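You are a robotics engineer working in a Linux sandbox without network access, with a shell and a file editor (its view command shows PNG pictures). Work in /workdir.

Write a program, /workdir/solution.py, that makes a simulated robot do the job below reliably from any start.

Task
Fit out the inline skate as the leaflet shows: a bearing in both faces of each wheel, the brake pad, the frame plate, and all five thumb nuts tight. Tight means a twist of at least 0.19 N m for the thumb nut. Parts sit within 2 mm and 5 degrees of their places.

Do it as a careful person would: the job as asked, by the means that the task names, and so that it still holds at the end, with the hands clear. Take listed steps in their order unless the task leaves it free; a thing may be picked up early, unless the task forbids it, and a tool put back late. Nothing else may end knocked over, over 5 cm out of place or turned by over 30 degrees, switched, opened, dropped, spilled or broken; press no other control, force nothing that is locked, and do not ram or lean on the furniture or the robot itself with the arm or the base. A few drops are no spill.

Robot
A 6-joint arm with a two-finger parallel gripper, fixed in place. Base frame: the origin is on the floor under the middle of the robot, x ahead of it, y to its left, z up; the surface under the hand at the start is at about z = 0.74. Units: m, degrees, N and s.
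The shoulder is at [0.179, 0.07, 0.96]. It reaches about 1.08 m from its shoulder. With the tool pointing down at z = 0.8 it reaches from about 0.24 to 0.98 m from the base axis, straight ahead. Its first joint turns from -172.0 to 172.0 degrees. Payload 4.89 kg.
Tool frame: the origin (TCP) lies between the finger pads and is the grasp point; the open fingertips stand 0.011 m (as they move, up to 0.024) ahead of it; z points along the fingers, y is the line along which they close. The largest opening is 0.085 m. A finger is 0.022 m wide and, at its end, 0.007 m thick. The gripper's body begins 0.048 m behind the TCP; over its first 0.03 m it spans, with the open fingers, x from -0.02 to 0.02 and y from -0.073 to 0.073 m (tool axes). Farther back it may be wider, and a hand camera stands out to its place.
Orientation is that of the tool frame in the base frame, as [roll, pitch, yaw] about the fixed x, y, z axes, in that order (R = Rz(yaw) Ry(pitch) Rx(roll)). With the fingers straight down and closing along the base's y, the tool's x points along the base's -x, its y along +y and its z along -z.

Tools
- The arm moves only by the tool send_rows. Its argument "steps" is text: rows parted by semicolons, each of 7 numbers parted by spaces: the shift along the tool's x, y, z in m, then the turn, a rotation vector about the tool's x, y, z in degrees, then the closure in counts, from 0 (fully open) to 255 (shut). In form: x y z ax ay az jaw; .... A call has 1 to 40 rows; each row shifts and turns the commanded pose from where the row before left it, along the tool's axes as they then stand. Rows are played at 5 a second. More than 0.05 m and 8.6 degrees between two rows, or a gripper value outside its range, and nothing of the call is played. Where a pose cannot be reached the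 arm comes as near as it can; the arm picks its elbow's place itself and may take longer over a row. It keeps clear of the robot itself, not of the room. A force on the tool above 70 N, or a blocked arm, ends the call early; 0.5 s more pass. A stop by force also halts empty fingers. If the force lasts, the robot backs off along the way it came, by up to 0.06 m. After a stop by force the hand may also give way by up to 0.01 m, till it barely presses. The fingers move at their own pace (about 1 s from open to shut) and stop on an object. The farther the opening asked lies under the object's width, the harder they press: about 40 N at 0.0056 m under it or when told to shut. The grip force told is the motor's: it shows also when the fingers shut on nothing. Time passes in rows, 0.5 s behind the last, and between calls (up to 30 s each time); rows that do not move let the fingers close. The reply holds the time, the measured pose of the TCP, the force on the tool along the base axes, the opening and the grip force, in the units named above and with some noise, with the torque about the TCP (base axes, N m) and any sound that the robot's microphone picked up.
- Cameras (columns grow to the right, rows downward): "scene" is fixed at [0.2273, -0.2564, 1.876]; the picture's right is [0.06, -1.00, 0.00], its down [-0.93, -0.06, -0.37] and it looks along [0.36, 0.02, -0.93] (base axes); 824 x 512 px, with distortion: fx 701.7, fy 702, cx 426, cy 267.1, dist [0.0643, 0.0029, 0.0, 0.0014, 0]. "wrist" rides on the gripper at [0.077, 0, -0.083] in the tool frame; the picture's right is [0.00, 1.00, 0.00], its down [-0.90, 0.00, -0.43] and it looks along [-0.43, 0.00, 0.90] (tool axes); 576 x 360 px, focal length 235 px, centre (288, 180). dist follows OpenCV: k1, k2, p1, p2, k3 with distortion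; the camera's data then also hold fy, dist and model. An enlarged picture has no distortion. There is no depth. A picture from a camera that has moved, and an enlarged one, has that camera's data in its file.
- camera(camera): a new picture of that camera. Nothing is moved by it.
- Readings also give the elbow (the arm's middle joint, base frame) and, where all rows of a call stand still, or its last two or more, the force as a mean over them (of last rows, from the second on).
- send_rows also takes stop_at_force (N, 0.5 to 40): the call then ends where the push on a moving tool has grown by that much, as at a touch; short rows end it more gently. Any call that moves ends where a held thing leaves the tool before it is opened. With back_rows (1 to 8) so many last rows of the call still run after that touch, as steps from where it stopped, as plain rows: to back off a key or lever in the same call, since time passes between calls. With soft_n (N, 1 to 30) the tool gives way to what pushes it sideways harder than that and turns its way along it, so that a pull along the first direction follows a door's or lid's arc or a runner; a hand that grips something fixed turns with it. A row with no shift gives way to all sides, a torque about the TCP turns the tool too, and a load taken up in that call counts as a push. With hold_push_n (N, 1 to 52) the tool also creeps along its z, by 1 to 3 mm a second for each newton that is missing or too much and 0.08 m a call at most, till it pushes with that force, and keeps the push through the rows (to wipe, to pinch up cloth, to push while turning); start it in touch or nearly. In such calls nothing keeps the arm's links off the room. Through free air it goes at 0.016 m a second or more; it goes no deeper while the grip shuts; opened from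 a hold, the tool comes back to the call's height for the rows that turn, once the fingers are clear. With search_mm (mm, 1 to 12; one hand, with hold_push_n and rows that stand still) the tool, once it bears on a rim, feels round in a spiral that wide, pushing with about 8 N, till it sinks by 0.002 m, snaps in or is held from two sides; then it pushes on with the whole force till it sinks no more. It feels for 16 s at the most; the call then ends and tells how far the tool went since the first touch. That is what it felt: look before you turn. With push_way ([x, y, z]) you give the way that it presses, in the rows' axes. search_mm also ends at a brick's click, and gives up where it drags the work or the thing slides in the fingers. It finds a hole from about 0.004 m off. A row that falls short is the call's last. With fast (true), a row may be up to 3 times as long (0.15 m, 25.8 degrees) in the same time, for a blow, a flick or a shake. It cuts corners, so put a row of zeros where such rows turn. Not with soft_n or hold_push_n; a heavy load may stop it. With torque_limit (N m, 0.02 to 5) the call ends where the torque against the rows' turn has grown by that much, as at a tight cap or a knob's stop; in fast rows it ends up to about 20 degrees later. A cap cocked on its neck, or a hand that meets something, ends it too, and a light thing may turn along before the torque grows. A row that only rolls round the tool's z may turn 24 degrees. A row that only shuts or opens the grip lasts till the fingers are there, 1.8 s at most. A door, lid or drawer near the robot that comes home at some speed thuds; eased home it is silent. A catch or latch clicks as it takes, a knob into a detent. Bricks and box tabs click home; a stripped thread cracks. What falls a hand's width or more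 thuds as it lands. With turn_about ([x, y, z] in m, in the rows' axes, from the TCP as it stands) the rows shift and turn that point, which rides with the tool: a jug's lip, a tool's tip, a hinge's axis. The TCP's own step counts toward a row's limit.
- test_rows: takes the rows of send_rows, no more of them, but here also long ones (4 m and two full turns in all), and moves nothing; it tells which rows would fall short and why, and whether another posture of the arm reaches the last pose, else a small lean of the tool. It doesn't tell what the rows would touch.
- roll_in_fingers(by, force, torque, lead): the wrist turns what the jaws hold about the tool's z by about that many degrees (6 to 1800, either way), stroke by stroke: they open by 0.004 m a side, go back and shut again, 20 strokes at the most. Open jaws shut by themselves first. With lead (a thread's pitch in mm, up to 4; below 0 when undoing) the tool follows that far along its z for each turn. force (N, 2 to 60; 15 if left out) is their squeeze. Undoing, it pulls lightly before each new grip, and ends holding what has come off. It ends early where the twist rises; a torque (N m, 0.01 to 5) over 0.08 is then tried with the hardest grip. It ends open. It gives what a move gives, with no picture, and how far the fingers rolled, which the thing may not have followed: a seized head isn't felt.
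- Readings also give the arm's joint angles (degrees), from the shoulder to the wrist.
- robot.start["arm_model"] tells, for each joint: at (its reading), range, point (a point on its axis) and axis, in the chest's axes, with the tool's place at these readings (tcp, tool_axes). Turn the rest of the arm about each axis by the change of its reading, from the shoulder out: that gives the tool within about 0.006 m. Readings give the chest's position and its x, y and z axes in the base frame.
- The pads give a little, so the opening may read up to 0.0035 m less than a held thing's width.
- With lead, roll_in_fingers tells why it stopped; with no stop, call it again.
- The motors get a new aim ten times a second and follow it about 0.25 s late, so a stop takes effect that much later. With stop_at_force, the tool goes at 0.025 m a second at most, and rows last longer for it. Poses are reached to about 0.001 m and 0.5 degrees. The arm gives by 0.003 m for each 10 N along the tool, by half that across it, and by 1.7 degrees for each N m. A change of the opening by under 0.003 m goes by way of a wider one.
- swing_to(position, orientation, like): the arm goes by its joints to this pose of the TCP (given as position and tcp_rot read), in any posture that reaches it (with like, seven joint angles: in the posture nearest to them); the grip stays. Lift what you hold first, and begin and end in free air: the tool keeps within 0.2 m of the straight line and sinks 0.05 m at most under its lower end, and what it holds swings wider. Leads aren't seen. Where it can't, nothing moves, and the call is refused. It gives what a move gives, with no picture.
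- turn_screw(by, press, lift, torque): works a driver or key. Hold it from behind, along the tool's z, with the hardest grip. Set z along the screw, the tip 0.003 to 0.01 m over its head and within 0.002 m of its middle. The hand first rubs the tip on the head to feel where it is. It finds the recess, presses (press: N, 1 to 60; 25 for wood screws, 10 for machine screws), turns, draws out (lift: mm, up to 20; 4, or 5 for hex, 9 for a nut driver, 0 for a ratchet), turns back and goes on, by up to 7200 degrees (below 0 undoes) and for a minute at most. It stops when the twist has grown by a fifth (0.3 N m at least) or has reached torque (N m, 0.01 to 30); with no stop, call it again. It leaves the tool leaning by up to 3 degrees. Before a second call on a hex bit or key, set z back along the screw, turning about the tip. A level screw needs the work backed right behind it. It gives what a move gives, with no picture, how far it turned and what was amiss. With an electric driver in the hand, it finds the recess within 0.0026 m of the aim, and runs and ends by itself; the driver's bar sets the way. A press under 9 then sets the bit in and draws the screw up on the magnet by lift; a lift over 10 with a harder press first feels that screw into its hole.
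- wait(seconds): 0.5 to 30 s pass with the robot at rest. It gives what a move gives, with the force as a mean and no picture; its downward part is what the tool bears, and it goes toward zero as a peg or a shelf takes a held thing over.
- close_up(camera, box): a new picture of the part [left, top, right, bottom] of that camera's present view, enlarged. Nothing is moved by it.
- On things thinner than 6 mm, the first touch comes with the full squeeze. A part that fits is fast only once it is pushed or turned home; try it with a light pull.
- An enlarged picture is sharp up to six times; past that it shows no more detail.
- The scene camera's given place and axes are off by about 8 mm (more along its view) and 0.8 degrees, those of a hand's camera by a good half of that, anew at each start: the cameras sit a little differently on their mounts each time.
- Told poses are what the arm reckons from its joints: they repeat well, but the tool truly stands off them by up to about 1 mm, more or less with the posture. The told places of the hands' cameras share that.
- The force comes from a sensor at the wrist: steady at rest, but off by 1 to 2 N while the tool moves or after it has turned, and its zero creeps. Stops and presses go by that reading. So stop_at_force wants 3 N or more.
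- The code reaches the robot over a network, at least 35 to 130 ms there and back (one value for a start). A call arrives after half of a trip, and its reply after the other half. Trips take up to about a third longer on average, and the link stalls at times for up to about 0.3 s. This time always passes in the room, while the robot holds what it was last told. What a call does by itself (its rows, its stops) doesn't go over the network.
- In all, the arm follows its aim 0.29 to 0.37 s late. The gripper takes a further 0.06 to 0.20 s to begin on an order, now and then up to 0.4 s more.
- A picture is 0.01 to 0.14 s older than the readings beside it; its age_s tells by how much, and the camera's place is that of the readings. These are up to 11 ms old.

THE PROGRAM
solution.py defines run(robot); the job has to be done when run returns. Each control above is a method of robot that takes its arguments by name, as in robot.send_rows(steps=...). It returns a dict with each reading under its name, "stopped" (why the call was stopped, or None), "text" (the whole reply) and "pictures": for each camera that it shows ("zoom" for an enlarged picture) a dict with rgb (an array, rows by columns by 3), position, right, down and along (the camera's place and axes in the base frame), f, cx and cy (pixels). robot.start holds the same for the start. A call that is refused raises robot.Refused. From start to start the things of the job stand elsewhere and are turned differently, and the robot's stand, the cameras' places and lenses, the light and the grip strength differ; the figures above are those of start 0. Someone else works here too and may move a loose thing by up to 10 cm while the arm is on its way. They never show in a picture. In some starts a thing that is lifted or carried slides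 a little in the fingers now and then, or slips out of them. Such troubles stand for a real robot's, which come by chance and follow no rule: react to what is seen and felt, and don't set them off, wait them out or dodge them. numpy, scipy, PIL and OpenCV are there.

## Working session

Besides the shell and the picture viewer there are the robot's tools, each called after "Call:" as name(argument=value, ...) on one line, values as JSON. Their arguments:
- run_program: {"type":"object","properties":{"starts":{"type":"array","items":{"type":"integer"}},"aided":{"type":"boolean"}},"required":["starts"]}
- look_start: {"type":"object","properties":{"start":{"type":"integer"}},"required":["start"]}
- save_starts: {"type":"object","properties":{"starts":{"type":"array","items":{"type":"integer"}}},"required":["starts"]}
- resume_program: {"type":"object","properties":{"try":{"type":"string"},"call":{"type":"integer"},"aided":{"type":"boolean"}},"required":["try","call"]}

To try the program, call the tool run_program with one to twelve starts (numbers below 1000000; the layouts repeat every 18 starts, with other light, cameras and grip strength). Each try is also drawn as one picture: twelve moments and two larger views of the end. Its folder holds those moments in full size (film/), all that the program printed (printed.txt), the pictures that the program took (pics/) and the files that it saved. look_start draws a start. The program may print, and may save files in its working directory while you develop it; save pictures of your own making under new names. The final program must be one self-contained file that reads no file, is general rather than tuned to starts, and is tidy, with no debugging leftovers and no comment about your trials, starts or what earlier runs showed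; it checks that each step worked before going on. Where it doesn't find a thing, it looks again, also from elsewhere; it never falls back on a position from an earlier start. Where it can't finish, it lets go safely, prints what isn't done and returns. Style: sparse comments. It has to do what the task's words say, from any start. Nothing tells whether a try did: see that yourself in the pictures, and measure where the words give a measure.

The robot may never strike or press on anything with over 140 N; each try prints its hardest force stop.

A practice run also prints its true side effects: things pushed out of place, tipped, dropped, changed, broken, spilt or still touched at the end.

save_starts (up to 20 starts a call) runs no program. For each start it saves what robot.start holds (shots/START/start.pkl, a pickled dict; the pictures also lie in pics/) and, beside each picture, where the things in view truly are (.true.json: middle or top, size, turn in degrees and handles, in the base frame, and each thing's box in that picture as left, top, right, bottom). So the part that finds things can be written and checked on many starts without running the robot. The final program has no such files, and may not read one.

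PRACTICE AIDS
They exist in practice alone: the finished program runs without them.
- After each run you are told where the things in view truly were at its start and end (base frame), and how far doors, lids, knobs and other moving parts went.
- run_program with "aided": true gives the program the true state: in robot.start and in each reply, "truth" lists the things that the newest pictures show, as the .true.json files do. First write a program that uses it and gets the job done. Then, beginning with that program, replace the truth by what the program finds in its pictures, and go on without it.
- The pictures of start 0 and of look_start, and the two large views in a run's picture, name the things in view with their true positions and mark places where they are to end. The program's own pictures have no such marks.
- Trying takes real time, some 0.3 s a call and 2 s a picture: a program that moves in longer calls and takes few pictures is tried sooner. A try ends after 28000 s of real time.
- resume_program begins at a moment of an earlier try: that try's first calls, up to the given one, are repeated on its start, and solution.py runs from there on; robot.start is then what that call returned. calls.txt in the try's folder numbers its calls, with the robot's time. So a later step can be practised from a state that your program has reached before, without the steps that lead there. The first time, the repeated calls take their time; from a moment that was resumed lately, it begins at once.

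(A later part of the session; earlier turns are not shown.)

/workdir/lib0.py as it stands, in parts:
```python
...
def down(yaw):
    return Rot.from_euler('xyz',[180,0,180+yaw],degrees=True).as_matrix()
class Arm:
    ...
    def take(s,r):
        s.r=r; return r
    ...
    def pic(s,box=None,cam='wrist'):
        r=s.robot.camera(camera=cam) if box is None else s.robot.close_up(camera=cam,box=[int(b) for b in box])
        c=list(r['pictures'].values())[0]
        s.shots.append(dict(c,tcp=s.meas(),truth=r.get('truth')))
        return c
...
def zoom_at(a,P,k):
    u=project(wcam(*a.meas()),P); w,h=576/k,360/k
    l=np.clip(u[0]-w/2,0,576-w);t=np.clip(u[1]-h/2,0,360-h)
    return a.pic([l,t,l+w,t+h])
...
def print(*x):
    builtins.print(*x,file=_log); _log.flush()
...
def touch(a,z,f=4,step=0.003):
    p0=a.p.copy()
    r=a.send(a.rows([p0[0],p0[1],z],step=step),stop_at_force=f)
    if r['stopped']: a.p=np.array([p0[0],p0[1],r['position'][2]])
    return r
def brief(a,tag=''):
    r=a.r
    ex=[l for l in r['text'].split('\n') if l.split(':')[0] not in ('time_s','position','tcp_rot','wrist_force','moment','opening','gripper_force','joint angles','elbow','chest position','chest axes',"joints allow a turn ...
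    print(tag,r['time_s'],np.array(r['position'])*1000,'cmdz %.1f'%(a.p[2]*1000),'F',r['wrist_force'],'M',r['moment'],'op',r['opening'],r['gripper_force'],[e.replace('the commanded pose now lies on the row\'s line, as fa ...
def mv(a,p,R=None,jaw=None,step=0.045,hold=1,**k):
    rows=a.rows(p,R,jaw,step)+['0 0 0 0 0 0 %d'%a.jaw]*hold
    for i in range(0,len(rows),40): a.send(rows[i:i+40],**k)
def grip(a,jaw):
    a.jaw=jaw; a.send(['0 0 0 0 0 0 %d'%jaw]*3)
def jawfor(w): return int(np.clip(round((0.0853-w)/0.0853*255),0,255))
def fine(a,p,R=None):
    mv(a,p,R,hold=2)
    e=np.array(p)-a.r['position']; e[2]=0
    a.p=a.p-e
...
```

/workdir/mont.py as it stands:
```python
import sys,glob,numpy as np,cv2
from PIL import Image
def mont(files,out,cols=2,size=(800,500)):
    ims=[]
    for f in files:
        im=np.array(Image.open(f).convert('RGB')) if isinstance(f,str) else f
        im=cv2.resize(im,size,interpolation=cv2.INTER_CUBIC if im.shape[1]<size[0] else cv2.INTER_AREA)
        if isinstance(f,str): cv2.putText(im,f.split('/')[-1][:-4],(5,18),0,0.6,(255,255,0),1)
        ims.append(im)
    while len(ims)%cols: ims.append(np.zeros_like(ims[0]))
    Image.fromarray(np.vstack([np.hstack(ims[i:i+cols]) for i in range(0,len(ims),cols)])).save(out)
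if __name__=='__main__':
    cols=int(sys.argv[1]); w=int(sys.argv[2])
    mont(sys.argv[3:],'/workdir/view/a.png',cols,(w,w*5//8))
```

View /workdir/view/a.png

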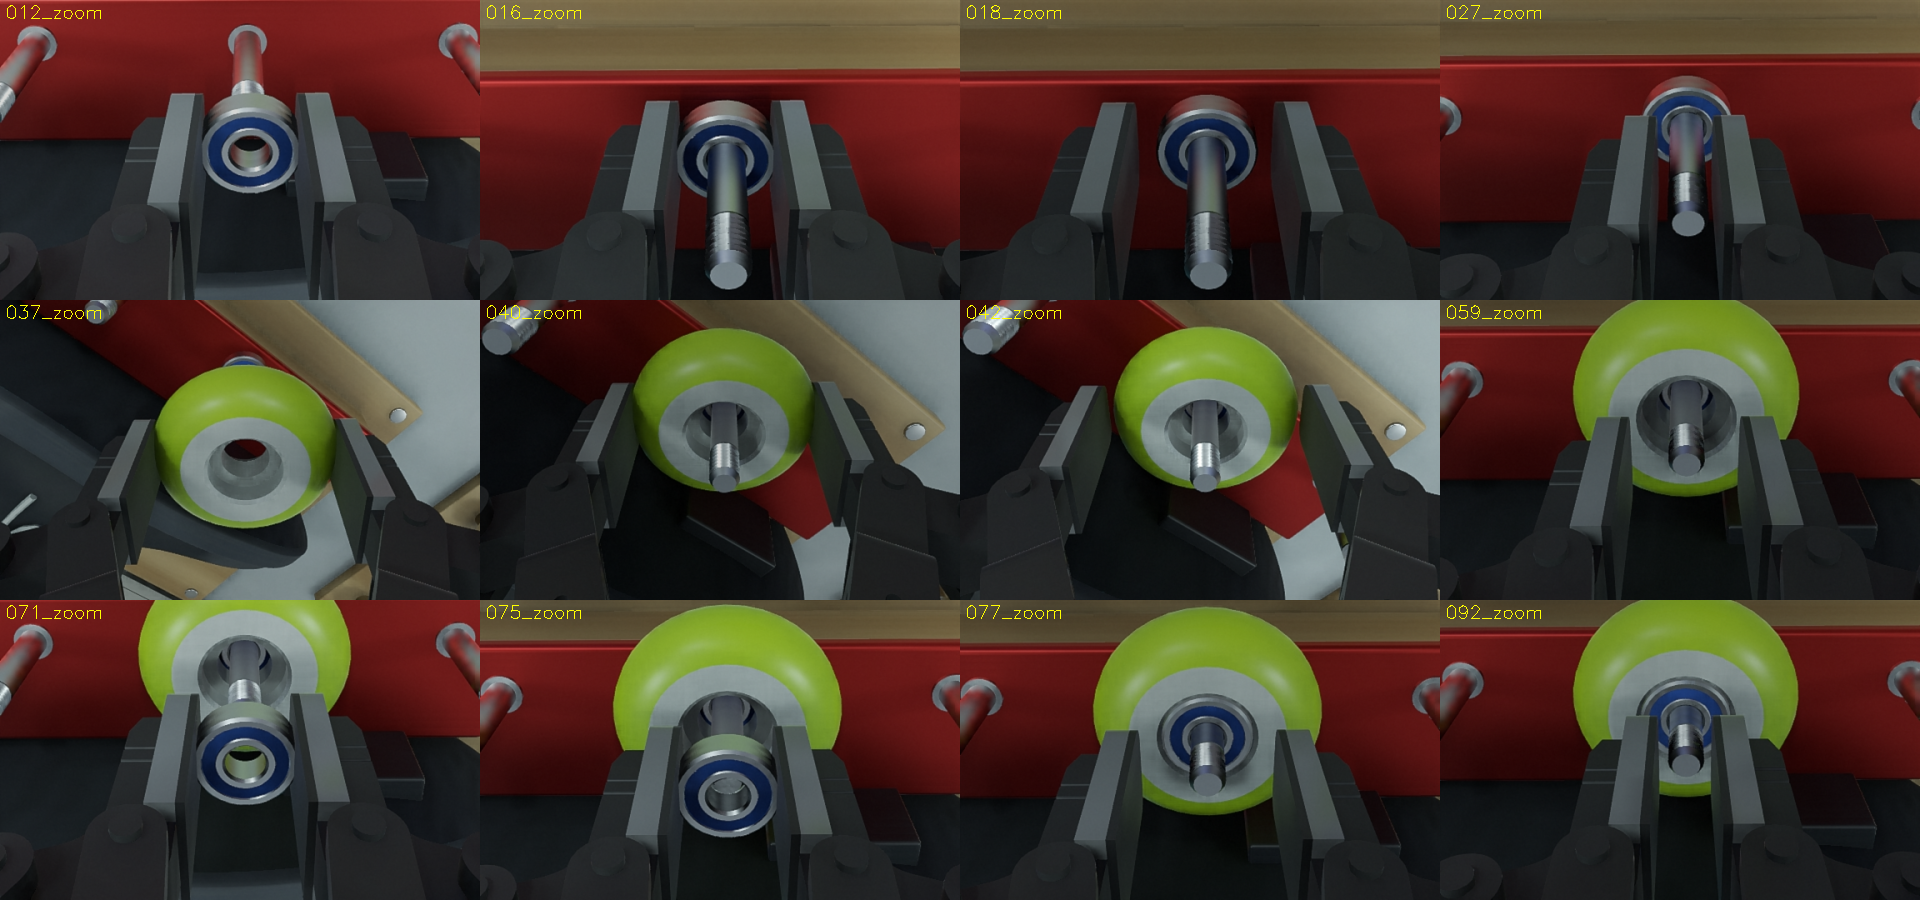

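```bash
cd /workdir; cat > body.py <<'E'
off=np.array([.0005,.0004,0])
ST=[np.array([x,y,0])+off for x,y in ((.6492,-.0374),(.6492,-.0994),(.6492,-.1614),(.6492,-.2234),(.6572,-.2804))]
Z=lambda z:np.array([0,0,z])
TIP=0.0232
def run(robot):
    a=Arm(robot)
    def bearing(B,S,zend):
        B=np.array([*B,0])+off
        mv(a,B+Z(0.88),down(0),jawfor(0.036))
        fine(a,B+Z(0.80)); mv(a,B+Z(0.754+TIP),step=0.01)
        grip(a,jawfor(0.019)); brief(a,'grip')
        mv(a,B+Z(0.88),step=0.02)
        fine(a,S+Z(0.88)); fine(a,S+Z(0.830+TIP))
        touch(a,zend+TIP,4);brief(a,'down')
        grip(a,jawfor(0.03))
        mv(a,S+Z(0.88))
    mv(a,[0.6,0.1,0.95],down(0))
    for k,B in enumerate([(.5864,.1096),(.5865,.1656),(.6424,.1095),(.6425,.1655)]): bearing(B,ST[k],0.7875)
    for k,W in enumerate([(.56,-.076),(.555,.279),(.72,.3),(.856,.307)]):
        W=np.array([*W,0])
        mv(a,W+Z(0.9),down(0),0)
        mv(a,W+Z(0.746+.0184),step=0.02); grip(a,255)
        mv(a,W+Z(0.9)); 
        R=down(40);S=ST[k]
        fine(a,S+Z(0.9),R); fine(a,S+Z(0.842+0.0184))
        touch(a,0.795+0.0184,5); brief(a,'wheel down, bottom %.1f'%(a.r['position'][2]*1000-18.4-6))
        grip(a,jawfor(0.062)); brief(a,'open')
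        zoom_at(a,S+Z(0.81),2)
        mv(a,S+Z(0.9))
    for k,B in enumerate([(.6984,.1094),(.6985,.1654),(.7545,.1092),(.7547,.1653)]): bearing(B,ST[k],0.8095)
    W=np.array([.617,-.476,0]); S=ST[4]
    mv(a,W+Z(0.9),down(0),jawfor(0.06)); mv(a,W+Z(0.746+.022),step=0.02); grip(a,255); brief(a,'pad')
    mv(a,W+Z(0.9)); fine(a,S+Z(0.9),down(45)); fine(a,S+Z(0.84+0.022));zoom_at(a,S+Z(0.85),2)
    touch(a,0.790+0.022,5); brief(a,'pad down'); grip(a,jawfor(0.043)); zoom_at(a,S+Z(0.81),2); mv(a,S+Z(0.92))
    u=np.array([np.cos(.14),np.sin(.14),0])
    P=np.array([0.7275,-0.3775,0])+0.1215*u
    mv(a,P+Z(0.92),down(8),jawfor(0.07)); mv(a,P+Z(0.745+0.02),step=0.02); a.pic(); grip(a,255); brief(a,'plate')
    mv(a,P+Z(0.80),step=0.01); mv(a,P+Z(0.90)); a.pic()
    Q=S+[0.003,0,0]
    mv(a,P+Z(0.90)+[-.15,0,0],down(-20),step=0.02)
    fine(a,Q+Z(0.90),down(-90)); fine(a,Q+Z(0.826+0.02)); a.pic(); brief(a,'hover')
    for i in range(6):
        touch(a,a.p[2]-0.004,5,step=0.002); brief(a,'plate down')
    a.pic(); grip(a,jawfor(0.058)); a.pic(); mv(a,Q+Z(0.92)); a.pic()
    mv(a,[.65,-.15,.95],down(0)); a.pic()
E
cat lib0.py body.py > solution.py
```

```text
(no output)
```

Call:
run_program(starts=[14])

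```text
start 14: the program ran to its end; ended at 270 s after 156 calls; force stops 0; side effects: none; picture: runs/010_start14/film.png
truly, at the start (base frame, m): ball bearing middle [0.587, 0.166, 0.76], turned -90.0 degrees; ball bearing middle [0.587, 0.11, 0.76], turned -90.0 degrees; ball bearing middle [0.643, 0.166, 0.76], turned -90.0 degrees; ball bearing middle [0.643, 0.11, 0.76], turned -90.0 degrees; ball bearing middle [0.699, 0.166, 0.76], turned -90.0 degrees; ball bearing middle [0.699, 0.11, 0.76], turned -90.0 degrees; ball bearing middle [0.755, 0.166, 0.76], turned -90.0 degrees; ball bearing middle [0.755, 0.11, 0.76], turned -90.0 degrees; skate wheel middle [0.555, 0.279, 0.751], turned -31.0 degrees; skate wheel middle [0.72, 0.3, 0.751], turned 47.0 degrees; skate wheel middle [0.56, -0.076, 0.751], turned 169.0 degrees; skate wheel middle [0.856, 0.307, 0.751], turned 64.0 degrees; brake pad middle [0.617, -0.476, 0.751], turned 28.0 degrees; outer frame plate middle [0.728, -0.377, 0.755], turned 8.0 degrees; thumb nut middle [0.779, -0.583, 0.747], turned 36.0 degrees; thumb nut middle [0.568, -0.614, 0.747], turned -104.0 degrees
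truly, at the end (base frame, m): ball bearing middle [0.65, -0.099, 0.805], turned -156.0 degrees; ball bearing middle [0.65, -0.037, 0.805], turned -90.0 degrees; ball bearing middle [0.65, -0.223, 0.805], turned -107.0 degrees; ball bearing middle [0.65, -0.161, 0.805], turned 149.0 degrees; skate wheel middle [0.651, -0.099, 0.798], turned -40.0 degrees; skate wheel middle [0.651, -0.161, 0.798], turned -35.0 degrees; skate wheel middle [0.65, -0.037, 0.798], turned -153.0 degrees; skate wheel middle [0.651, -0.223, 0.798], turned 80.0 degrees; brake pad middle [0.658, -0.28, 0.798], turned 73.0 degrees; outer frame plate middle [0.581, -0.165, 0.743], turned -88.0 degrees; thumb nut middle [0.779, -0.583, 0.747], turned 36.0 degrees; thumb nut middle [0.568, -0.614, 0.747], turned -104.0 degrees; thumb nut middle [0.621, -0.666, 0.747], turned 178.0 degrees; thumb nut middle [0.543, -0.473, 0.747], turned -96.0 degrees; thumb nut middle [0.894, -0.458, 0.747], turned -4.0 degrees; frame rest middle [0.728, -0.377, 0.746], turned 8.0 degrees
```

```bash
cd /workdir; cat runs/010_start14/log.txt | sed 's/mean force.*//' | grep -v '^grip'; python3 mont.py 4 480 $(ls runs/010_start14/pics/*.png | tail -13); tail -1 runs/010_start14/calls.txt
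```

```text
down 17.1 [649.9 -36.7 810.8] cmdz 810.7 F [0.6, -0.3, 0.0] M [0.04, 0.08, 0.01] op 0.0221 7.8 []
down 35.5 [649.6 -99.  810.6] cmdz 810.7 F [-0.4, -0.6, 0.1] M [0.09, -0.07, 0.0] op 0.0221 6.9 []
down 53.9 [ 649.9 -161.   810.8] cmdz 810.7 F [0.2, -0.1, 0.4] M [0.01, 0.01, 0.04] op 0.0221 6.3 []
down 73.4 [ 650.  -222.6  810.6] cmdz 810.7 F [-0.1, 0.0, 0.3] M [-0.01, -0.03, 0.0] op 0.0221 6.8 []
wheel down, bottom 792.4 90.8 [650.  -37.  816.8] cmdz 816.8 F [0.2, -0.1, 1.0] M [0.04, -0.01, 0.0] op 0.0568 32.4 ['stopped in row 16: force; ']
open 92.3 [648.5 -36.9 816.7] cmdz 816.8 F [-3.3, 0.1, -0.7] M [0.09, 0.0, -0.05] op 0.0619 0.1 ['
wheel down, bottom 789.8 109.6 [649.6 -98.9 814.2] cmdz 813.4 F [-0.4, -0.5, -0.5] M [0.07, -0.1, 0.02] op 0.0581 32.9 []
open 111.0 [649.6 -98.9 814.2] cmdz 813.4 F [0.0, -0.8, 0.3] M [0.1, -0.01, 0.01] op 0.0615 0.0 ['
wheel down, bottom 793.1 129.5 [ 649.6 -160.7  817.5] cmdz 817.5 F [0.4, 0.1, -1.1] M [-0.01, 0.0, -0.03] op 0.0564 32.8 ['stopped in row 16: force; ']
open 131.0 [ 649.6 -160.6  817.6] cmdz 817.5 F [-0.1, 0.2, -0.3] M [-0.03, -0.01, -0.03] op 0.0619 0.0 ['
wheel down, bottom 789.0 149.9 [ 649.8 -222.3  813.4] cmdz 813.4 F [0.0, -1.5, 0.8] M [0.04, 0.08, 0.01] op 0.0575 32.5 []
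open 151.4 [ 649.4 -222.4  813.4] cmdz 813.4 F [-2.1, -0.2, -0.2] M [-0.05, -0.01, -0.07] op 0.0612 0.1 ['
down 166.7 [649.8 -36.8 840.9] cmdz 840.9 F [0.0, 0.3, -0.9] M [-0.04, 0.02, -0.02] op 0.0221 9.4 ['stopped in row 7: force; ']
down 183.1 [649.4 -98.8 832.8] cmdz 832.7 F [0.8, 0.2, -0.3] M [-0.1, 0.05, 0.01] op 0.0207 3.8 []
down 200.1 [ 650.2 -161.1  833.3] cmdz 832.7 F [0.5, 0.2, -0.6] M [-0.03, 0.08, -0.01] op 0.0221 9.4 []
down 218.7 [ 650.3 -222.7  838.1] cmdz 838.1 F [-0.1, -0.5, 0.3] M [0.07, -0.02, -0.02] op 0.0221 8.9 ['stopped in row 7: force; ']
pad 227.4 [ 617.  -476.1  767. ] cmdz 768.0 F [0.0, 0.1, -0.3] M [0.0, 0.02, 0.0] op 0.0371 32.4 ['
pad down 236.6 [ 657.9 -280.   814.2] cmdz 814.2 F [-0.3, 0.4, 0.4] M [-0.08, -0.05, 0.01] op 0.0371 31.9 ['stopped in row 17: force; ']
plate 245.9 [ 847.9 -360.2  764.8] cmdz 765.0 F [-0.1, 1.5, -0.8] M [-0.27, -0.03, -0.06] op 0.05 32.9 ['
hover 256.3 [ 661.7 -279.6  848.2] cmdz 846.0 F [-4.6, 2.9, 0.5] M [-0.5, 0.05, 0.14] op 0.0544 29.4 ['
plate down 257.6 [ 661.9 -280.5  845.4] cmdz 842.0 F [-2.3, -0.3, 4.9] M [-0.03, 0.12, 0.32] op 0.0544 29.7 []
plate down 258.8 [ 661.7 -280.4  841.1] cmdz 838.0 F [-1.9, -3.6, 2.8] M [0.14, 0.03, 0.29] op 0.0544 28.8 []
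plate down 260.2 [ 662.2 -279.6  839.8] cmdz 839.8 F [-1.0, -0.2, 2.0] M [-0.01, -0.13, 0.01] op 0.0544 28.8 ['stopped in row 3: force; ']
plate down 261.7 [ 662.3 -279.7  839.6] cmdz 839.6 F [0.4, 0.4, 1.3] M [-0.04, 0.06, 0.02] op 0.0541 28.8 ['stopped in row 3: force; ']
plate down 263.0 [ 662.2 -279.9  839.6] cmdz 839.6 F [-0.2, -0.5, 0.4] M [0.01, -0.07, 0.01] op 0.0541 28.7 ['stopped in row 3: force; ']
plate down 264.3 [ 662.1 -280.   839.6] cmdz 839.6 F [0.0, 0.3, 0.6] M [-0.11, -0.04, 0.01] op 0.0541 28.5 ['stopped in row 3: force; ']
156 270.2 s camera
```

View /workdir/view/a.png

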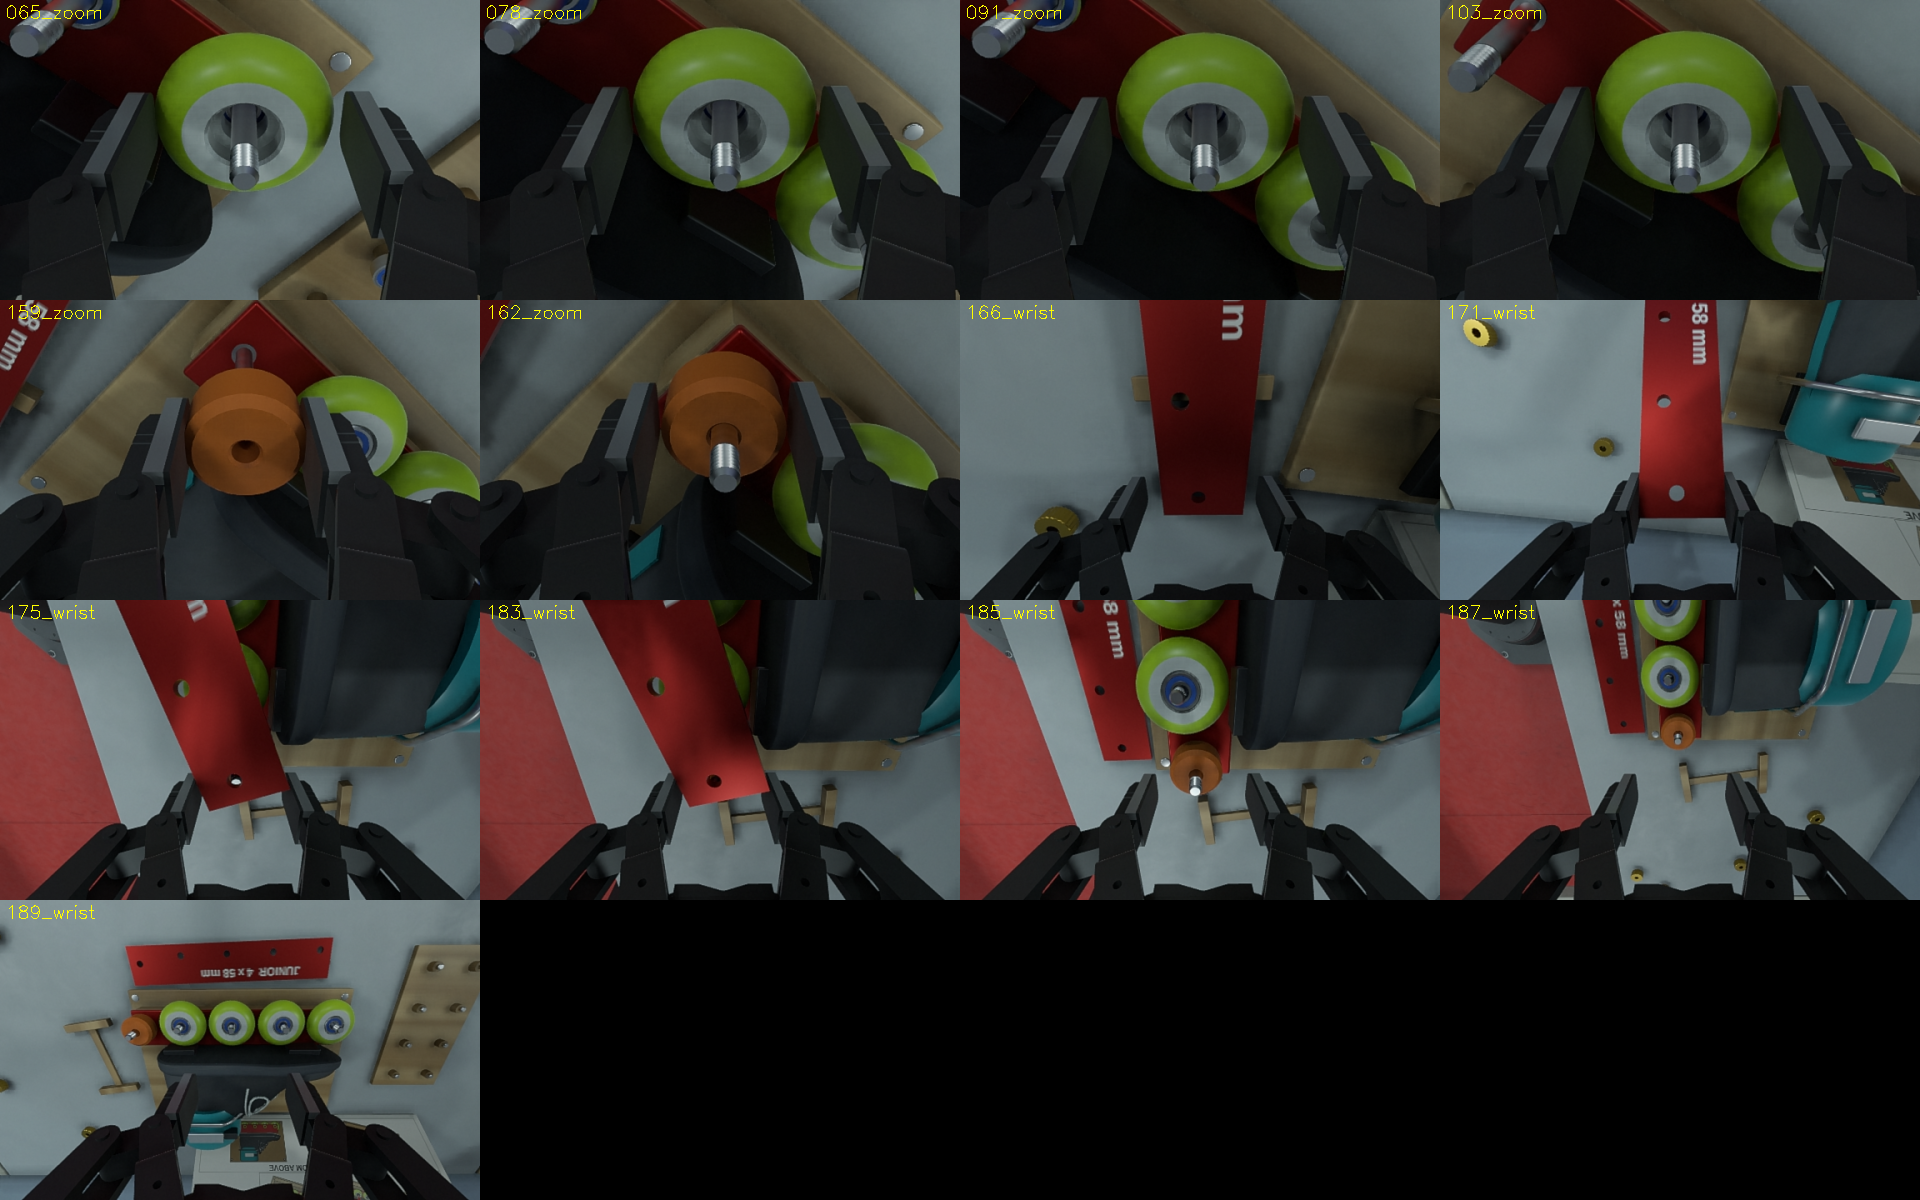

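```bash
cd /workdir; awk '$2>236 && $2<247' runs/010_start14/calls.txt; cat > body.py <<'E'
off=np.array([.0005,.0004,0])
ST=[np.array([x,y,0])+off for x,y in ((.6495,-.0374),(.6495,-.0994),(.6495,-.1614),(.6495,-.2234),(.6575,-.2804))]
Z=lambda z:np.array([0,0,z])
TIP=0.0232
def run(robot):
    a=Arm(robot); a.R=down(45); a.jaw=jawfor(0.043)
    u=np.array([np.cos(.14),np.sin(.14),0])
    P=np.array([0.7275,-0.3775,0])+0.0175*u
    mv(a,P+Z(0.92),down(8),jawfor(0.07)); fine(a,P+Z(0.80)); mv(a,P+Z(0.7525+0.02),step=0.01); grip(a,255); brief(a,'plate')
    mv(a,P+Z(0.80),step=0.01); mv(a,P+Z(0.90),step=0.02); a.pic()
    R=down(-90)@Rot.from_euler('x',-16,degrees=True).as_matrix()
    h=np.array([0.015,-0.011,0.0205])
    mv(a,P+Z(0.90)+[-.15,0,0],down(-20),step=0.02)
    mv(a,ST[2]+Z(0.88)-down(-90)@h-[.03,0,0],down(-90),step=0.02)
    fine(a,ST[2]+Z(0.85)-R@h,R); fine(a,ST[2]+Z(0.832)-R@h); a.pic(); brief(a,'hover')
    touch(a,a.p[2]-0.012,4,step=0.001); brief(a,'plate down, hole z %.1f'%((a.r['position'][2]+(R@h)[2])*1000))
    a.pic(); a.pic([330,180,530,305],'scene'); grip(a,jawfor(0.056)); a.pic(); mv(a,a.p+Z(0.05)); a.pic()
    for k in (1,3,0):
        Q=ST[k]+[0,-.03,0]
        mv(a,Q+Z(0.87),down(0),255); touch(a,0.83,8);brief(a,'press %.1f'%(a.r['position'][2]*1000-23.2)); mv(a,Q+Z(0.87))
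    N=np.array([.568,-.614,0]); S=ST[2]
    mv(a,N+Z(0.88),down(0),jawfor(0.045)); fine(a,N+Z(0.80)); mv(a,N+Z(0.7425+TIP),step=0.01); grip(a,jawfor(0.021)); brief(a,'nut')
    mv(a,N+Z(0.88),step=0.02); fine(a,S+Z(0.88)); fine(a,S+Z(0.835+TIP)); zoom_at(a,S+Z(0.835),3)
    touch(a,0.82+TIP,4,step=0.001); brief(a,'nut bottom %.1f'%(a.r['position'][2]*1000-23.2-2.5)); zoom_at(a,S+Z(0.835),3)
    for by in (360,720,1800,1800):
        a.take(robot.roll_in_fingers(by=by,force=15,torque=0.25,lead=1.25)); brief(a,'roll'); print(a.r['tcp_rot']); zoom_at(a,S+Z(0.83),3)
E
cat lib0.py body.py > solution.py
```

```text
129 236.6 s send_rows
130 238.3 s send_rows
131 238.3 s close_up
132 239.7 s send_rows
133 241.6 s send_rows
134 244.0 s send_rows
135 244.1 s camera
136 245.9 s send_rows
```

Call:
resume_program(try="runs/010_start14", call=132)

```text
start 14: the program ran to its end; ended at 460 s after 46 calls; force stops 0; side effects: none; picture: runs/011_start14/film.png
truly, at the start (base frame, m): ball bearing middle [0.587, 0.166, 0.76], turned -90.0 degrees; ball bearing middle [0.587, 0.11, 0.76], turned -90.0 degrees; ball bearing middle [0.643, 0.166, 0.76], turned -90.0 degrees; ball bearing middle [0.643, 0.11, 0.76], turned -90.0 degrees; ball bearing middle [0.699, 0.166, 0.76], turned -90.0 degrees; ball bearing middle [0.699, 0.11, 0.76], turned -90.0 degrees; ball bearing middle [0.755, 0.166, 0.76], turned -90.0 degrees; ball bearing middle [0.755, 0.11, 0.76], turned -90.0 degrees; skate wheel middle [0.555, 0.279, 0.751], turned -31.0 degrees; skate wheel middle [0.72, 0.3, 0.751], turned 47.0 degrees; skate wheel middle [0.56, -0.076, 0.751], turned 169.0 degrees; skate wheel middle [0.856, 0.307, 0.751], turned 64.0 degrees; brake pad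 middle [0.617, -0.476, 0.751], turned 28.0 degrees; outer frame plate middle [0.728, -0.377, 0.755], turned 8.0 degrees; thumb nut middle [0.779, -0.583, 0.747], turned 36.0 degrees; thumb nut middle [0.568, -0.614, 0.747], turned -104.0 degrees
truly, at the end (base frame, m): ball bearing middle [0.65, -0.099, 0.805], turned -107.0 degrees; ball bearing middle [0.65, -0.037, 0.805], turned -90.0 degrees; ball bearing middle [0.65, -0.223, 0.805], turned -88.0 degrees; ball bearing middle [0.65, -0.161, 0.805], turned -100.0 degrees; skate wheel middle [0.65, -0.099, 0.798], turned 9.0 degrees; skate wheel middle [0.65, -0.161, 0.798], turned 75.0 degrees; skate wheel middle [0.65, -0.037, 0.798], turned -153.0 degrees; skate wheel middle [0.65, -0.222, 0.798], turned 104.0 degrees; brake pad middle [0.658, -0.28, 0.798], turned 73.0 degrees; outer frame plate middle [0.729, -0.372, 0.755], turned 13.0 degrees; thumb nut middle [0.779, -0.583, 0.747], turned 36.0 degrees; thumb nut middle [0.65, -0.161, 0.823], turned -105.0 degrees; thumb nut middle [0.621, -0.666, 0.747], turned 178.0 degrees; thumb nut middle [0.543, -0.473, 0.747], turned -96.0 degrees; thumb nut middle [0.894, -0.458, 0.747], turned -4.0 degrees; frame rest middle [0.728, -0.377, 0.746], turned 8.0 degrees
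```

```bash
cd /workdir; d=$(ls -d runs/* | tail -1); echo $d; cat $d/log.txt; python3 mont.py 4 480 $(ls $d/pics/*.png | tail -12)
```

```text
runs/011_start14
plate 246.5 [ 745.1 -375.   772.8] cmdz 772.5 F [-0.3, 1.5, -0.4] M [-0.26, -0.04, -0.03] op 0.05 32.3 ['mean force: [-0.3, 1.46, -0.7]']
hover 257.8 [ 654.8 -175.8  836.6] cmdz 854.7 F [-0.5, 3.9, -3.3] M [-0.73, -0.14, -0.34] op 0.0 26.5 ['mean force: [-0.24, 3.77, -3.53]']
plate down, hole z 809.1 260.1 [ 655.2 -176.   831.8] cmdz 831.8 F [-1.1, -0.6, 0.4] M [0.07, -0.18, 0.03] op 0.0 26.6 ['stopped in row 9: force; ']
press 806.2 270.1 [ 650.2 -129.1  829.4] cmdz 830.0 F [0.4, 0.1, 0.6] M [-0.01, 0.08, 0.0] op 0.0 26.0 []
press 805.3 276.0 [ 649.8 -253.3  828.5] cmdz 830.0 F [0.0, -0.4, 0.7] M [0.06, -0.01, 0.02] op 0.0 25.6 []
press 805.0 282.3 [649.8 -67.1 828.2] cmdz 830.0 F [-0.2, 0.4, 0.4] M [-0.06, -0.02, 0.02] op 0.0 25.6 []
nut 292.4 [ 567.9 -613.8  763.7] cmdz 765.7 F [-0.4, 0.4, 0.5] M [-0.08, -0.03, 0.01] op 0.0241 10.3 ['mean force: [-0.43, 0.32, 0.46]']
nut bottom 822.2 301.8 [ 650.1 -161.   847.9] cmdz 847.9 F [-0.4, -0.5, 0.5] M [0.04, -0.09, 0.01] op 0.0241 9.5 ['stopped in row 12: force; ']
roll 321.6 [ 649.5 -160.9  846.9] cmdz 847.9 F [-0.8, 2.1, -1.9] M [-0.46, -0.07, -0.15] op 0.0371 0.0 ['mean force: [-0.78, 2.37, -1.97]', 'fingers rolled: 360.0', 'strokes: 3']
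[179.8, 0.3, -0.1]
roll 372.7 [ 649.3 -161.1  844.4] cmdz 847.9 F [-1.4, 2.5, -2.2] M [-0.5, -0.17, -0.17] op 0.0371 0.1 ['mean force: [-1.46, 2.52, -2.33]', 'fingers rolled: 720.0', 'strokes: 5']
[-179.7, -0.1, -0.1]
roll 434.9 [ 649.6 -160.7  841.8] cmdz 847.9 F [-1.0, 2.5, -2.1] M [-0.51, -0.1, -0.16] op 0.0371 0.1 ['mean force: [-1.01, 2.56, -2.12]', 'fingers rolled: 900.0', 'strokes: 6']
[179.2, -0.5, -0.4]
roll 460.4 [ 649.7 -160.9  841.7] cmdz 847.9 F [-0.7, 1.5, -2.0] M [-0.36, -0.07, -0.15] op 0.0371 0.0 ['mean force: [-0.64, 1.78, -1.94]', 'fingers rolled: 131.0', 'strokes: 3', 'stopped: the twist at the wrist rose to the torque asked for']
[179.5, 0.0, 59.7]
```

View /workdir/view/a.png

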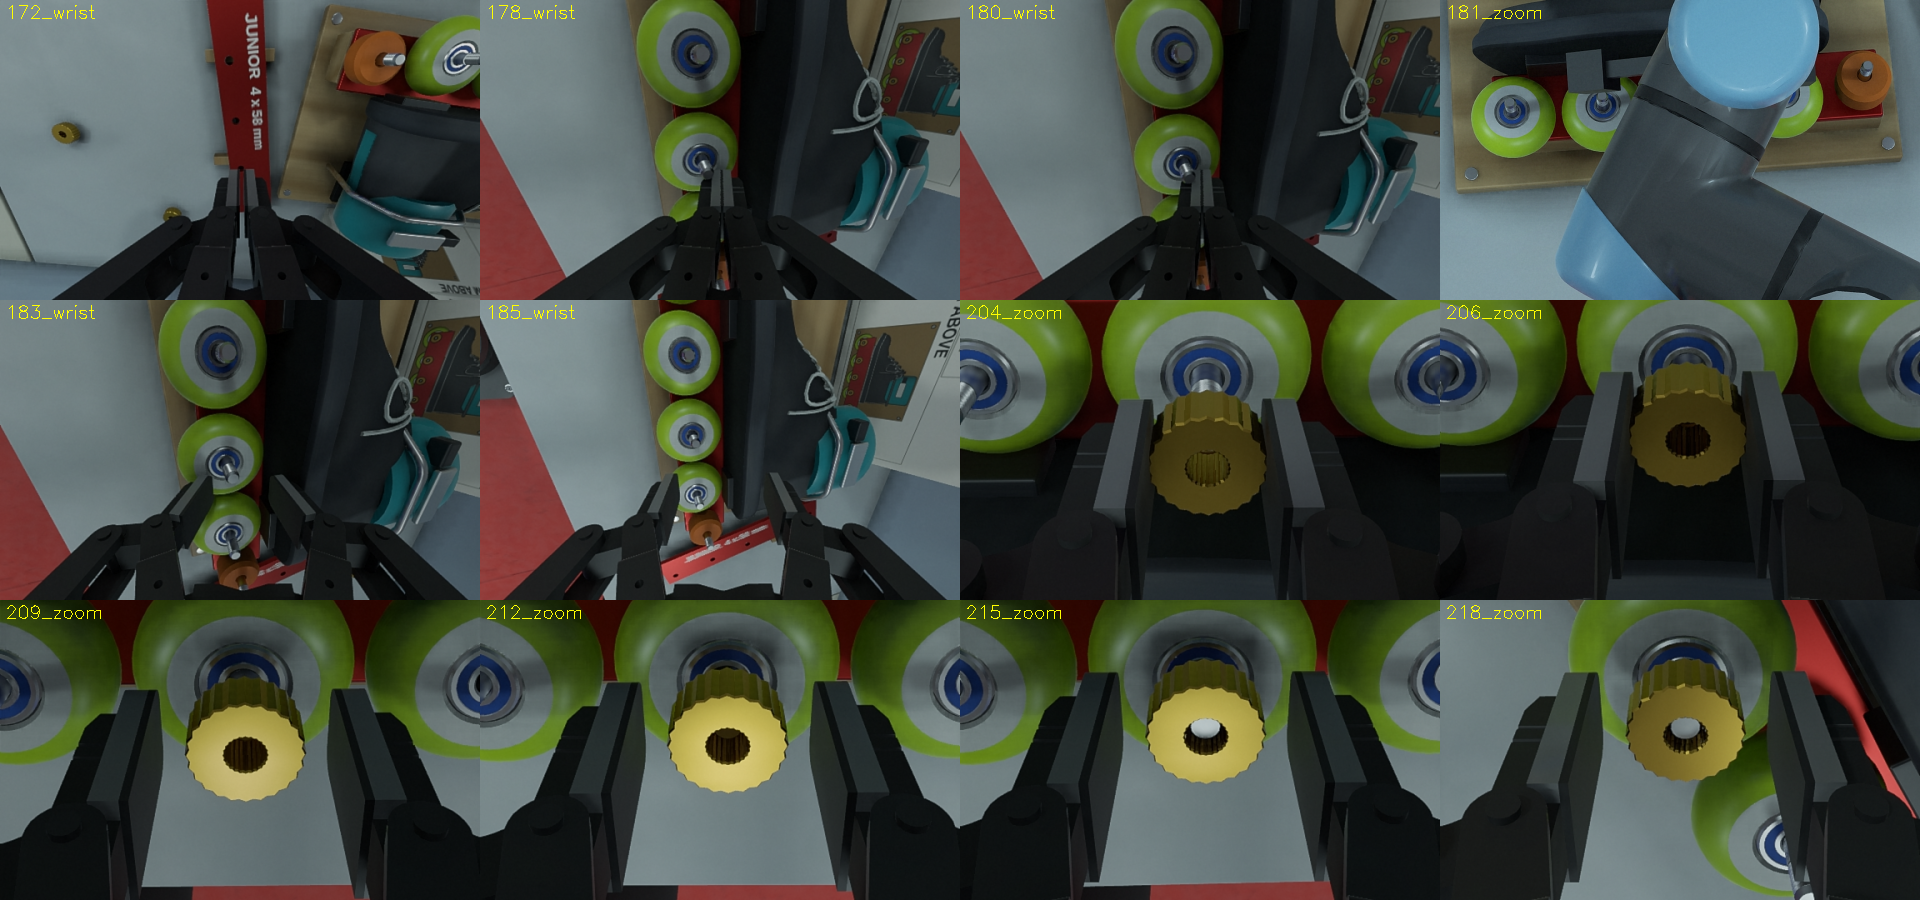

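```bash
cd /workdir; cat > body.py <<'E'
Z=lambda z:np.array([0,0,z])
def run(robot):
    a=Arm(robot)
    def where():
        r=robot.camera(camera='wrist')
        t=[t for t in r['truth'] if 'plate' in t['name']]
        return t[0] if t else None
    t=[t for t in robot.start['truth'] if 'plate' in t['name']][0]
    for s,tip in [(0.0175,.7525),(0.0175,.7505),(0.0175,.7485),(0.0175,.7535),(0.0175,.7545),(0.1,.748),(0.11,.748),(0.12,.748),(0.12,.745)]:
        y=np.radians(t['yaw']); u=np.array([np.cos(y),np.sin(y),0])
        P=np.array([*t['centre'][:2],0])+s*u
        mv(a,P+Z(0.92),down(t['yaw']),jawfor(0.07)); fine(a,P+Z(0.80)); mv(a,P+Z(tip+0.02),step=0.01); grip(a,255); brief(a,'s %g tip %g'%(s,tip))
        mv(a,P+Z(tip+0.03),step=0.005); brief(a,'  up')
        mv(a,P+Z(tip+0.05),step=0.02); a.take(robot.wait(seconds=5)); brief(a,'  up'); w=where(); print('     ',w)
        mv(a,P+Z(tip+0.02),step=0.01); grip(a,jawfor(0.07)); mv(a,P+Z(0.9)); t=where()
E
cat lib0.py body.py > solution.py
```

```text
(no output)
```

Call:
run_program(starts=[14,2], aided=true)

```text
start 14: the program ran to its end; ended at 174 s after 108 calls; force stops 0; side effects: none; picture: runs/012_start14/film.png
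truly, at the start (base frame, m): ball bearing middle [0.587, 0.166, 0.76], turned -90.0 degrees; ball bearing middle [0.587, 0.11, 0.76], turned -90.0 degrees; ball bearing middle [0.643, 0.166, 0.76], turned -90.0 degrees; ball bearing middle [0.643, 0.11, 0.76], turned -90.0 degrees; ball bearing middle [0.699, 0.166, 0.76], turned -90.0 degrees; ball bearing middle [0.699, 0.11, 0.76], turned -90.0 degrees; ball bearing middle [0.755, 0.166, 0.76], turned -90.0 degrees; ball bearing middle [0.755, 0.11, 0.76], turned -90.0 degrees; skate wheel middle [0.555, 0.279, 0.751], turned -31.0 degrees; skate wheel middle [0.72, 0.3, 0.751], turned 47.0 degrees; skate wheel middle [0.56, -0.076, 0.751], turned 169.0 degrees; skate wheel middle [0.856, 0.307, 0.751], turned 64.0 degrees; brake pad middle [0.617, -0.476, 0.751], turned 28.0 degrees; outer frame plate middle [0.728, -0.377, 0.755], turned 8.0 degrees; thumb nut middle [0.779, -0.583, 0.747], turned 36.0 degrees; thumb nut middle [0.568, -0.614, 0.747], turned -104.0 degrees
truly, at the end (base frame, m): ball bearing middle [0.587, 0.166, 0.76], turned -90.0 degrees; ball bearing middle [0.587, 0.11, 0.76], turned -90.0 degrees; ball bearing middle [0.643, 0.166, 0.76], turned -90.0 degrees; ball bearing middle [0.643, 0.11, 0.76], turned -90.0 degrees; ball bearing middle [0.699, 0.166, 0.76], turned -90.0 degrees; ball bearing middle [0.699, 0.11, 0.76], turned -90.0 degrees; ball bearing middle [0.755, 0.166, 0.76], turned -90.0 degrees; ball bearing middle [0.755, 0.11, 0.76], turned -90.0 degrees; skate wheel middle [0.555, 0.279, 0.751], turned -31.0 degrees; skate wheel middle [0.72, 0.3, 0.751], turned 47.0 degrees; skate wheel middle [0.856, 0.307, 0.751], turned 64.0 degrees; brake pad middle [0.617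, -0.476, 0.751], turned 28.0 degrees; outer frame plate middle [0.729, -0.378, 0.755], turned 8.0 degrees; thumb nut middle [0.779, -0.583, 0.747], turned 36.0 degrees; thumb nut middle [0.568, -0.614, 0.747], turned -104.0 degrees; thumb nut middle [0.621, -0.666, 0.747], turned 178.0 degrees

start 2: the program ran to its end; ended at 186 s after 108 calls; force stops 0; side effects: none; picture: runs/012_start2/film.png
truly, at the start (base frame, m): ball bearing middle [0.566, 0.181, 0.76], turned -79.0 degrees; ball bearing middle [0.577, 0.126, 0.76], turned -79.0 degrees; ball bearing middle [0.621, 0.191, 0.76], turned -79.0 degrees; ball bearing middle [0.632, 0.136, 0.76], turned -79.0 degrees; ball bearing middle [0.676, 0.202, 0.76], turned -79.0 degrees; ball bearing middle [0.687, 0.147, 0.76], turned -79.0 degrees; ball bearing middle [0.731, 0.212, 0.76], turned -79.0 degrees; ball bearing middle [0.742, 0.157, 0.76], turned -79.0 degrees; skate wheel middle [0.5, 0.317, 0.751], turned 96.0 degrees; skate wheel middle [0.614, 0.35, 0.751], turned -78.0 degrees; skate wheel middle [0.705, 0.332, 0.751], turned -43.0 degrees; skate wheel middle [0.876, 0.307, 0.751], turned 89.0 degrees; brake pad middle [0.737, -0.519, 0.751], turned 20.0 degrees; outer frame plate middle [0.636, -0.328, 0.755], turned -5.0 degrees; thumb nut middle [0.509, -0.184, 0.747], turned -37.0 degrees; thumb nut middle [0.592, -0.452, 0.747], turned -48.0 degrees
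truly, at the end (base frame, m): ball bearing middle [0.566, 0.181, 0.76], turned -79.0 degrees; ball bearing middle [0.577, 0.126, 0.76], turned -79.0 degrees; ball bearing middle [0.621, 0.191, 0.76], turned -79.0 degrees; ball bearing middle [0.632, 0.136, 0.76], turned -79.0 degrees; ball bearing middle [0.676, 0.202, 0.76], turned -79.0 degrees; ball bearing middle [0.687, 0.147, 0.76], turned -79.0 degrees; ball bearing middle [0.731, 0.212, 0.76], turned -79.0 degrees; ball bearing middle [0.742, 0.157, 0.76], turned -79.0 degrees; skate wheel middle [0.5, 0.317, 0.751], turned 96.0 degrees; skate wheel middle [0.614, 0.35, 0.751], turned -78.0 degrees; skate wheel middle [0.705, 0.332, 0.751], turned -43.0 degrees; skate wheel middle [0.876, 0.307, 0.751], turned 89.0 degrees; brake pad middle [0.737, -0.519, 0.751], turned 20.0 degrees; outer frame plate middle [0.637, -0.328, 0.755], turned -5.0 degrees; thumb nut middle [0.509, -0.184, 0.747], turned -37.0 degrees; thumb nut middle [0.592, -0.452, 0.747], turned -48.0 degrees
```

```bash
cd /workdir; for d in $(ls -d runs/* | tail -2); do echo $d; cat $d/log.txt | sed "s/cmdz.*op /op /; s/'mean force[^']*'//; s/'name.*'centre'//; s/'size[^]]*]//" | paste - - - - | cut -c1-330; done
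```

```text
runs/012_start14
s 0.0175 tip 0.7525 7.2 [ 744.9 -374.9  772.2] op 0.05 33.0 []	  up 8.6 [ 745.1 -374.7  782.1] op 0.05 32.4 []	  up 15.5 [ 745.1 -375.   801.9] op 0.05 32.7 []	      {: [0.728, -0.377, 0.785], , 'yaw': 8.0, 'tilt': 0, 'foot_top_z': [0.781, 0.788]}
s 0.0175 tip 0.7505 26.2 [ 745.3 -374.4  769.9] op 0.05 32.4 []	  up 27.7 [ 745.1 -374.6  780. ] op 0.05 32.9 []	  up 34.5 [ 745.4 -374.6  799.8] op 0.05 33.2 []	      {: [0.728, -0.377, 0.785], , 'yaw': 8.0, 'tilt': 0, 'foot_top_z': [0.782, 0.788]}
s 0.0175 tip 0.7485 45.8 [ 745.5 -374.2  768.1] op 0.05 32.6 []	  up 47.2 [ 745.7 -374.3  777.6] op 0.05 32.3 []	  up 54.0 [ 745.9 -374.3  797.5] op 0.05 32.6 []	      {: [0.729, -0.377, 0.784], , 'yaw': 8.0, 'tilt': 0, 'foot_top_z': [0.781, 0.787]}
s 0.0175 tip 0.7535 64.7 [ 745.3 -373.7  773.1] op 0.05 33.0 []	  up 66.2 [ 745.3 -373.6  782.6] op 0.05 32.1 []	  up 72.9 [ 745.5 -374.   802.5] op 0.05 32.5 []	      {: [0.729, -0.376, 0.784], , 'yaw': 8.0, 'tilt': 0, 'foot_top_z': [0.781, 0.788]}
s 0.0175 tip 0.7545 83.7 [ 745.9 -374.5  773.7] op 0.05 33.2 []	  up 85.1 [ 746.  -374.   783.6] op 0.05 33.0 []	  up 91.9 [ 746.2 -374.6  803.8] op 0.05 32.5 []	      {: [0.729, -0.377, 0.785], , 'yaw': 8.0, 'tilt': 0, 'foot_top_z': [0.782, 0.788]}
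s 0.1 tip 0.748 103.1 [ 828.  -363.5  767.3] op 0.05 32.2 []	  up 104.8 [ 828.3 -363.4  777.2] op 0.05 32.3 []	  up 111.5 [ 828.5 -363.6  797.1] op 0.05 32.2 []	      {: [0.729, -0.377, 0.785], , 'yaw': 8.0, 'tilt': 0, 'foot_top_z': [0.782, 0.788]}
s 0.11 tip 0.748 122.6 [ 838.1 -361.7  767.4] op 0.05 32.8 []	  up 124.1 [ 838.5 -361.6  776.3] op 0.05 32.4 []	  up 130.8 [ 838.4 -361.7  796.9] op 0.05 32.8 []	      {: [0.729, -0.377, 0.784], , 'yaw': 8.0, 'tilt': 0, 'foot_top_z': [0.78, 0.787]}
s 0.12 tip 0.748 141.8 [ 847.9 -360.7  766.6] op 0.05 32.6 []	  up 143.2 [ 847.6 -361.   776.5] op 0.05 32.9 []	  up 150.0 [ 848.3 -361.2  796.5] op 0.05 33.1 []	      {: [0.729, -0.377, 0.783], , 'yaw': 8.0, 'tilt': 1, 'foot_top_z': [0.778, 0.788]}
s 0.12 tip 0.745 161.1 [ 848.1 -361.6  763.7] op 0.05 32.3 []	  up 162.5 [ 848.2 -361.6  773.6] op 0.05 33.2 []	  up 169.3 [ 847.8 -361.4  793.4] op 0.05 32.4 []	      {: [0.729, -0.378, 0.781], , 'yaw': 8.0, 'tilt': 2, 'foot_top_z': [0.774, 0.788]}
runs/012_start2
s 0.0175 tip 0.7525 7.8 [ 653.5 -329.4  773.1] op 0.0499 39.5 []	  up 9.4 [ 653.5 -329.3  782.4] op 0.0499 39.2 []	  up 16.4 [ 653.6 -329.4  802.7] op 0.0499 39.4 []	      {: [0.636, -0.328, 0.785], , 'yaw': -5.0, 'tilt': 0, 'foot_top_z': [0.782, 0.788]}
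s 0.0175 tip 0.7505 28.4 [ 653.6 -329.4  770.4] op 0.0499 39.8 []	  up 30.0 [ 653.7 -329.4  781. ] op 0.0499 39.2 []	  up 37.0 [ 653.6 -329.1  801. ] op 0.0499 39.5 []	      {: [0.636, -0.328, 0.786], , 'yaw': -5.0, 'tilt': 0, 'foot_top_z': [0.782, 0.789]}
s 0.0175 tip 0.7485 48.9 [ 653.  -330.1  769.2] op 0.0499 39.5 []	  up 50.5 [ 653.  -329.9  778.6] op 0.0499 39.8 []	  up 57.5 [ 653.1 -329.6  798.6] op 0.0499 39.6 []	      {: [0.636, -0.328, 0.784], , 'yaw': -5.0, 'tilt': 0, 'foot_top_z': [0.781, 0.787]}
s 0.0175 tip 0.7535 69.3 [ 653.3 -329.5  774.1] op 0.0499 39.4 []	  up 70.8 [ 652.9 -329.1  783.3] op 0.0499 39.6 []	  up 77.8 [ 653.  -329.1  803.4] op 0.0499 39.9 []	      {: [0.636, -0.328, 0.785], , 'yaw': -5.0, 'tilt': 0, 'foot_top_z': [0.781, 0.788]}
s 0.0175 tip 0.7545 89.6 [ 653.3 -329.5  774.8] op 0.0499 39.2 []	  up 91.2 [ 653.2 -329.3  784.1] op 0.0499 39.8 []	  up 98.1 [ 653.5 -329.3  804.9] op 0.0499 40.5 []	      {: [0.636, -0.328, 0.785], , 'yaw': -5.0, 'tilt': 0, 'foot_top_z': [0.782, 0.788]}
s 0.1 tip 0.748 110.3 [ 736.8 -336.8  767.9] op 0.0499 39.1 []	  up 111.9 [ 736.7 -336.7  777.9] op 0.0499 38.8 []	  up 118.9 [ 737.  -336.7  798. ] op 0.0499 38.8 []	      {: [0.637, -0.328, 0.785], , 'yaw': -5.0, 'tilt': 0, 'foot_top_z': [0.781, 0.788]}
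s 0.11 tip 0.748 131.0 [ 745.6 -337.5  768.1] op 0.0499 39.6 []	  up 132.6 [ 746.  -337.5  777.6] op 0.0499 39.4 []	  up 139.5 [ 745.2 -337.3  798. ] op 0.0499 39.1 []	      {: [0.636, -0.328, 0.785], , 'yaw': -5.0, 'tilt': 0, 'foot_top_z': [0.782, 0.788]}
s 0.12 tip 0.748 151.5 [ 756.1 -338.4  768.3] op 0.0499 39.2 []	  up 153.3 [ 756.7 -338.3  777.7] op 0.0499 38.9 []	  up 160.3 [ 756.3 -337.7  797.7] op 0.0499 39.3 []	      {: [0.637, -0.327, 0.784], , 'yaw': -5.0, 'tilt': 0, 'foot_top_z': [0.781, 0.787]}
s 0.12 tip 0.745 172.4 [ 755.8 -338.6  764.5] op 0.0495 39.0 []	  up 174.0 [ 756.4 -338.3  774.3] op 0.0495 40.0 []	  up 180.9 [ 755.9 -338.8  794.3] op 0.0495 38.7 []	      {: [0.637, -0.328, 0.784], , 'yaw': -5.0, 'tilt': 0, 'foot_top_z': [0.78, 0.788]}
```

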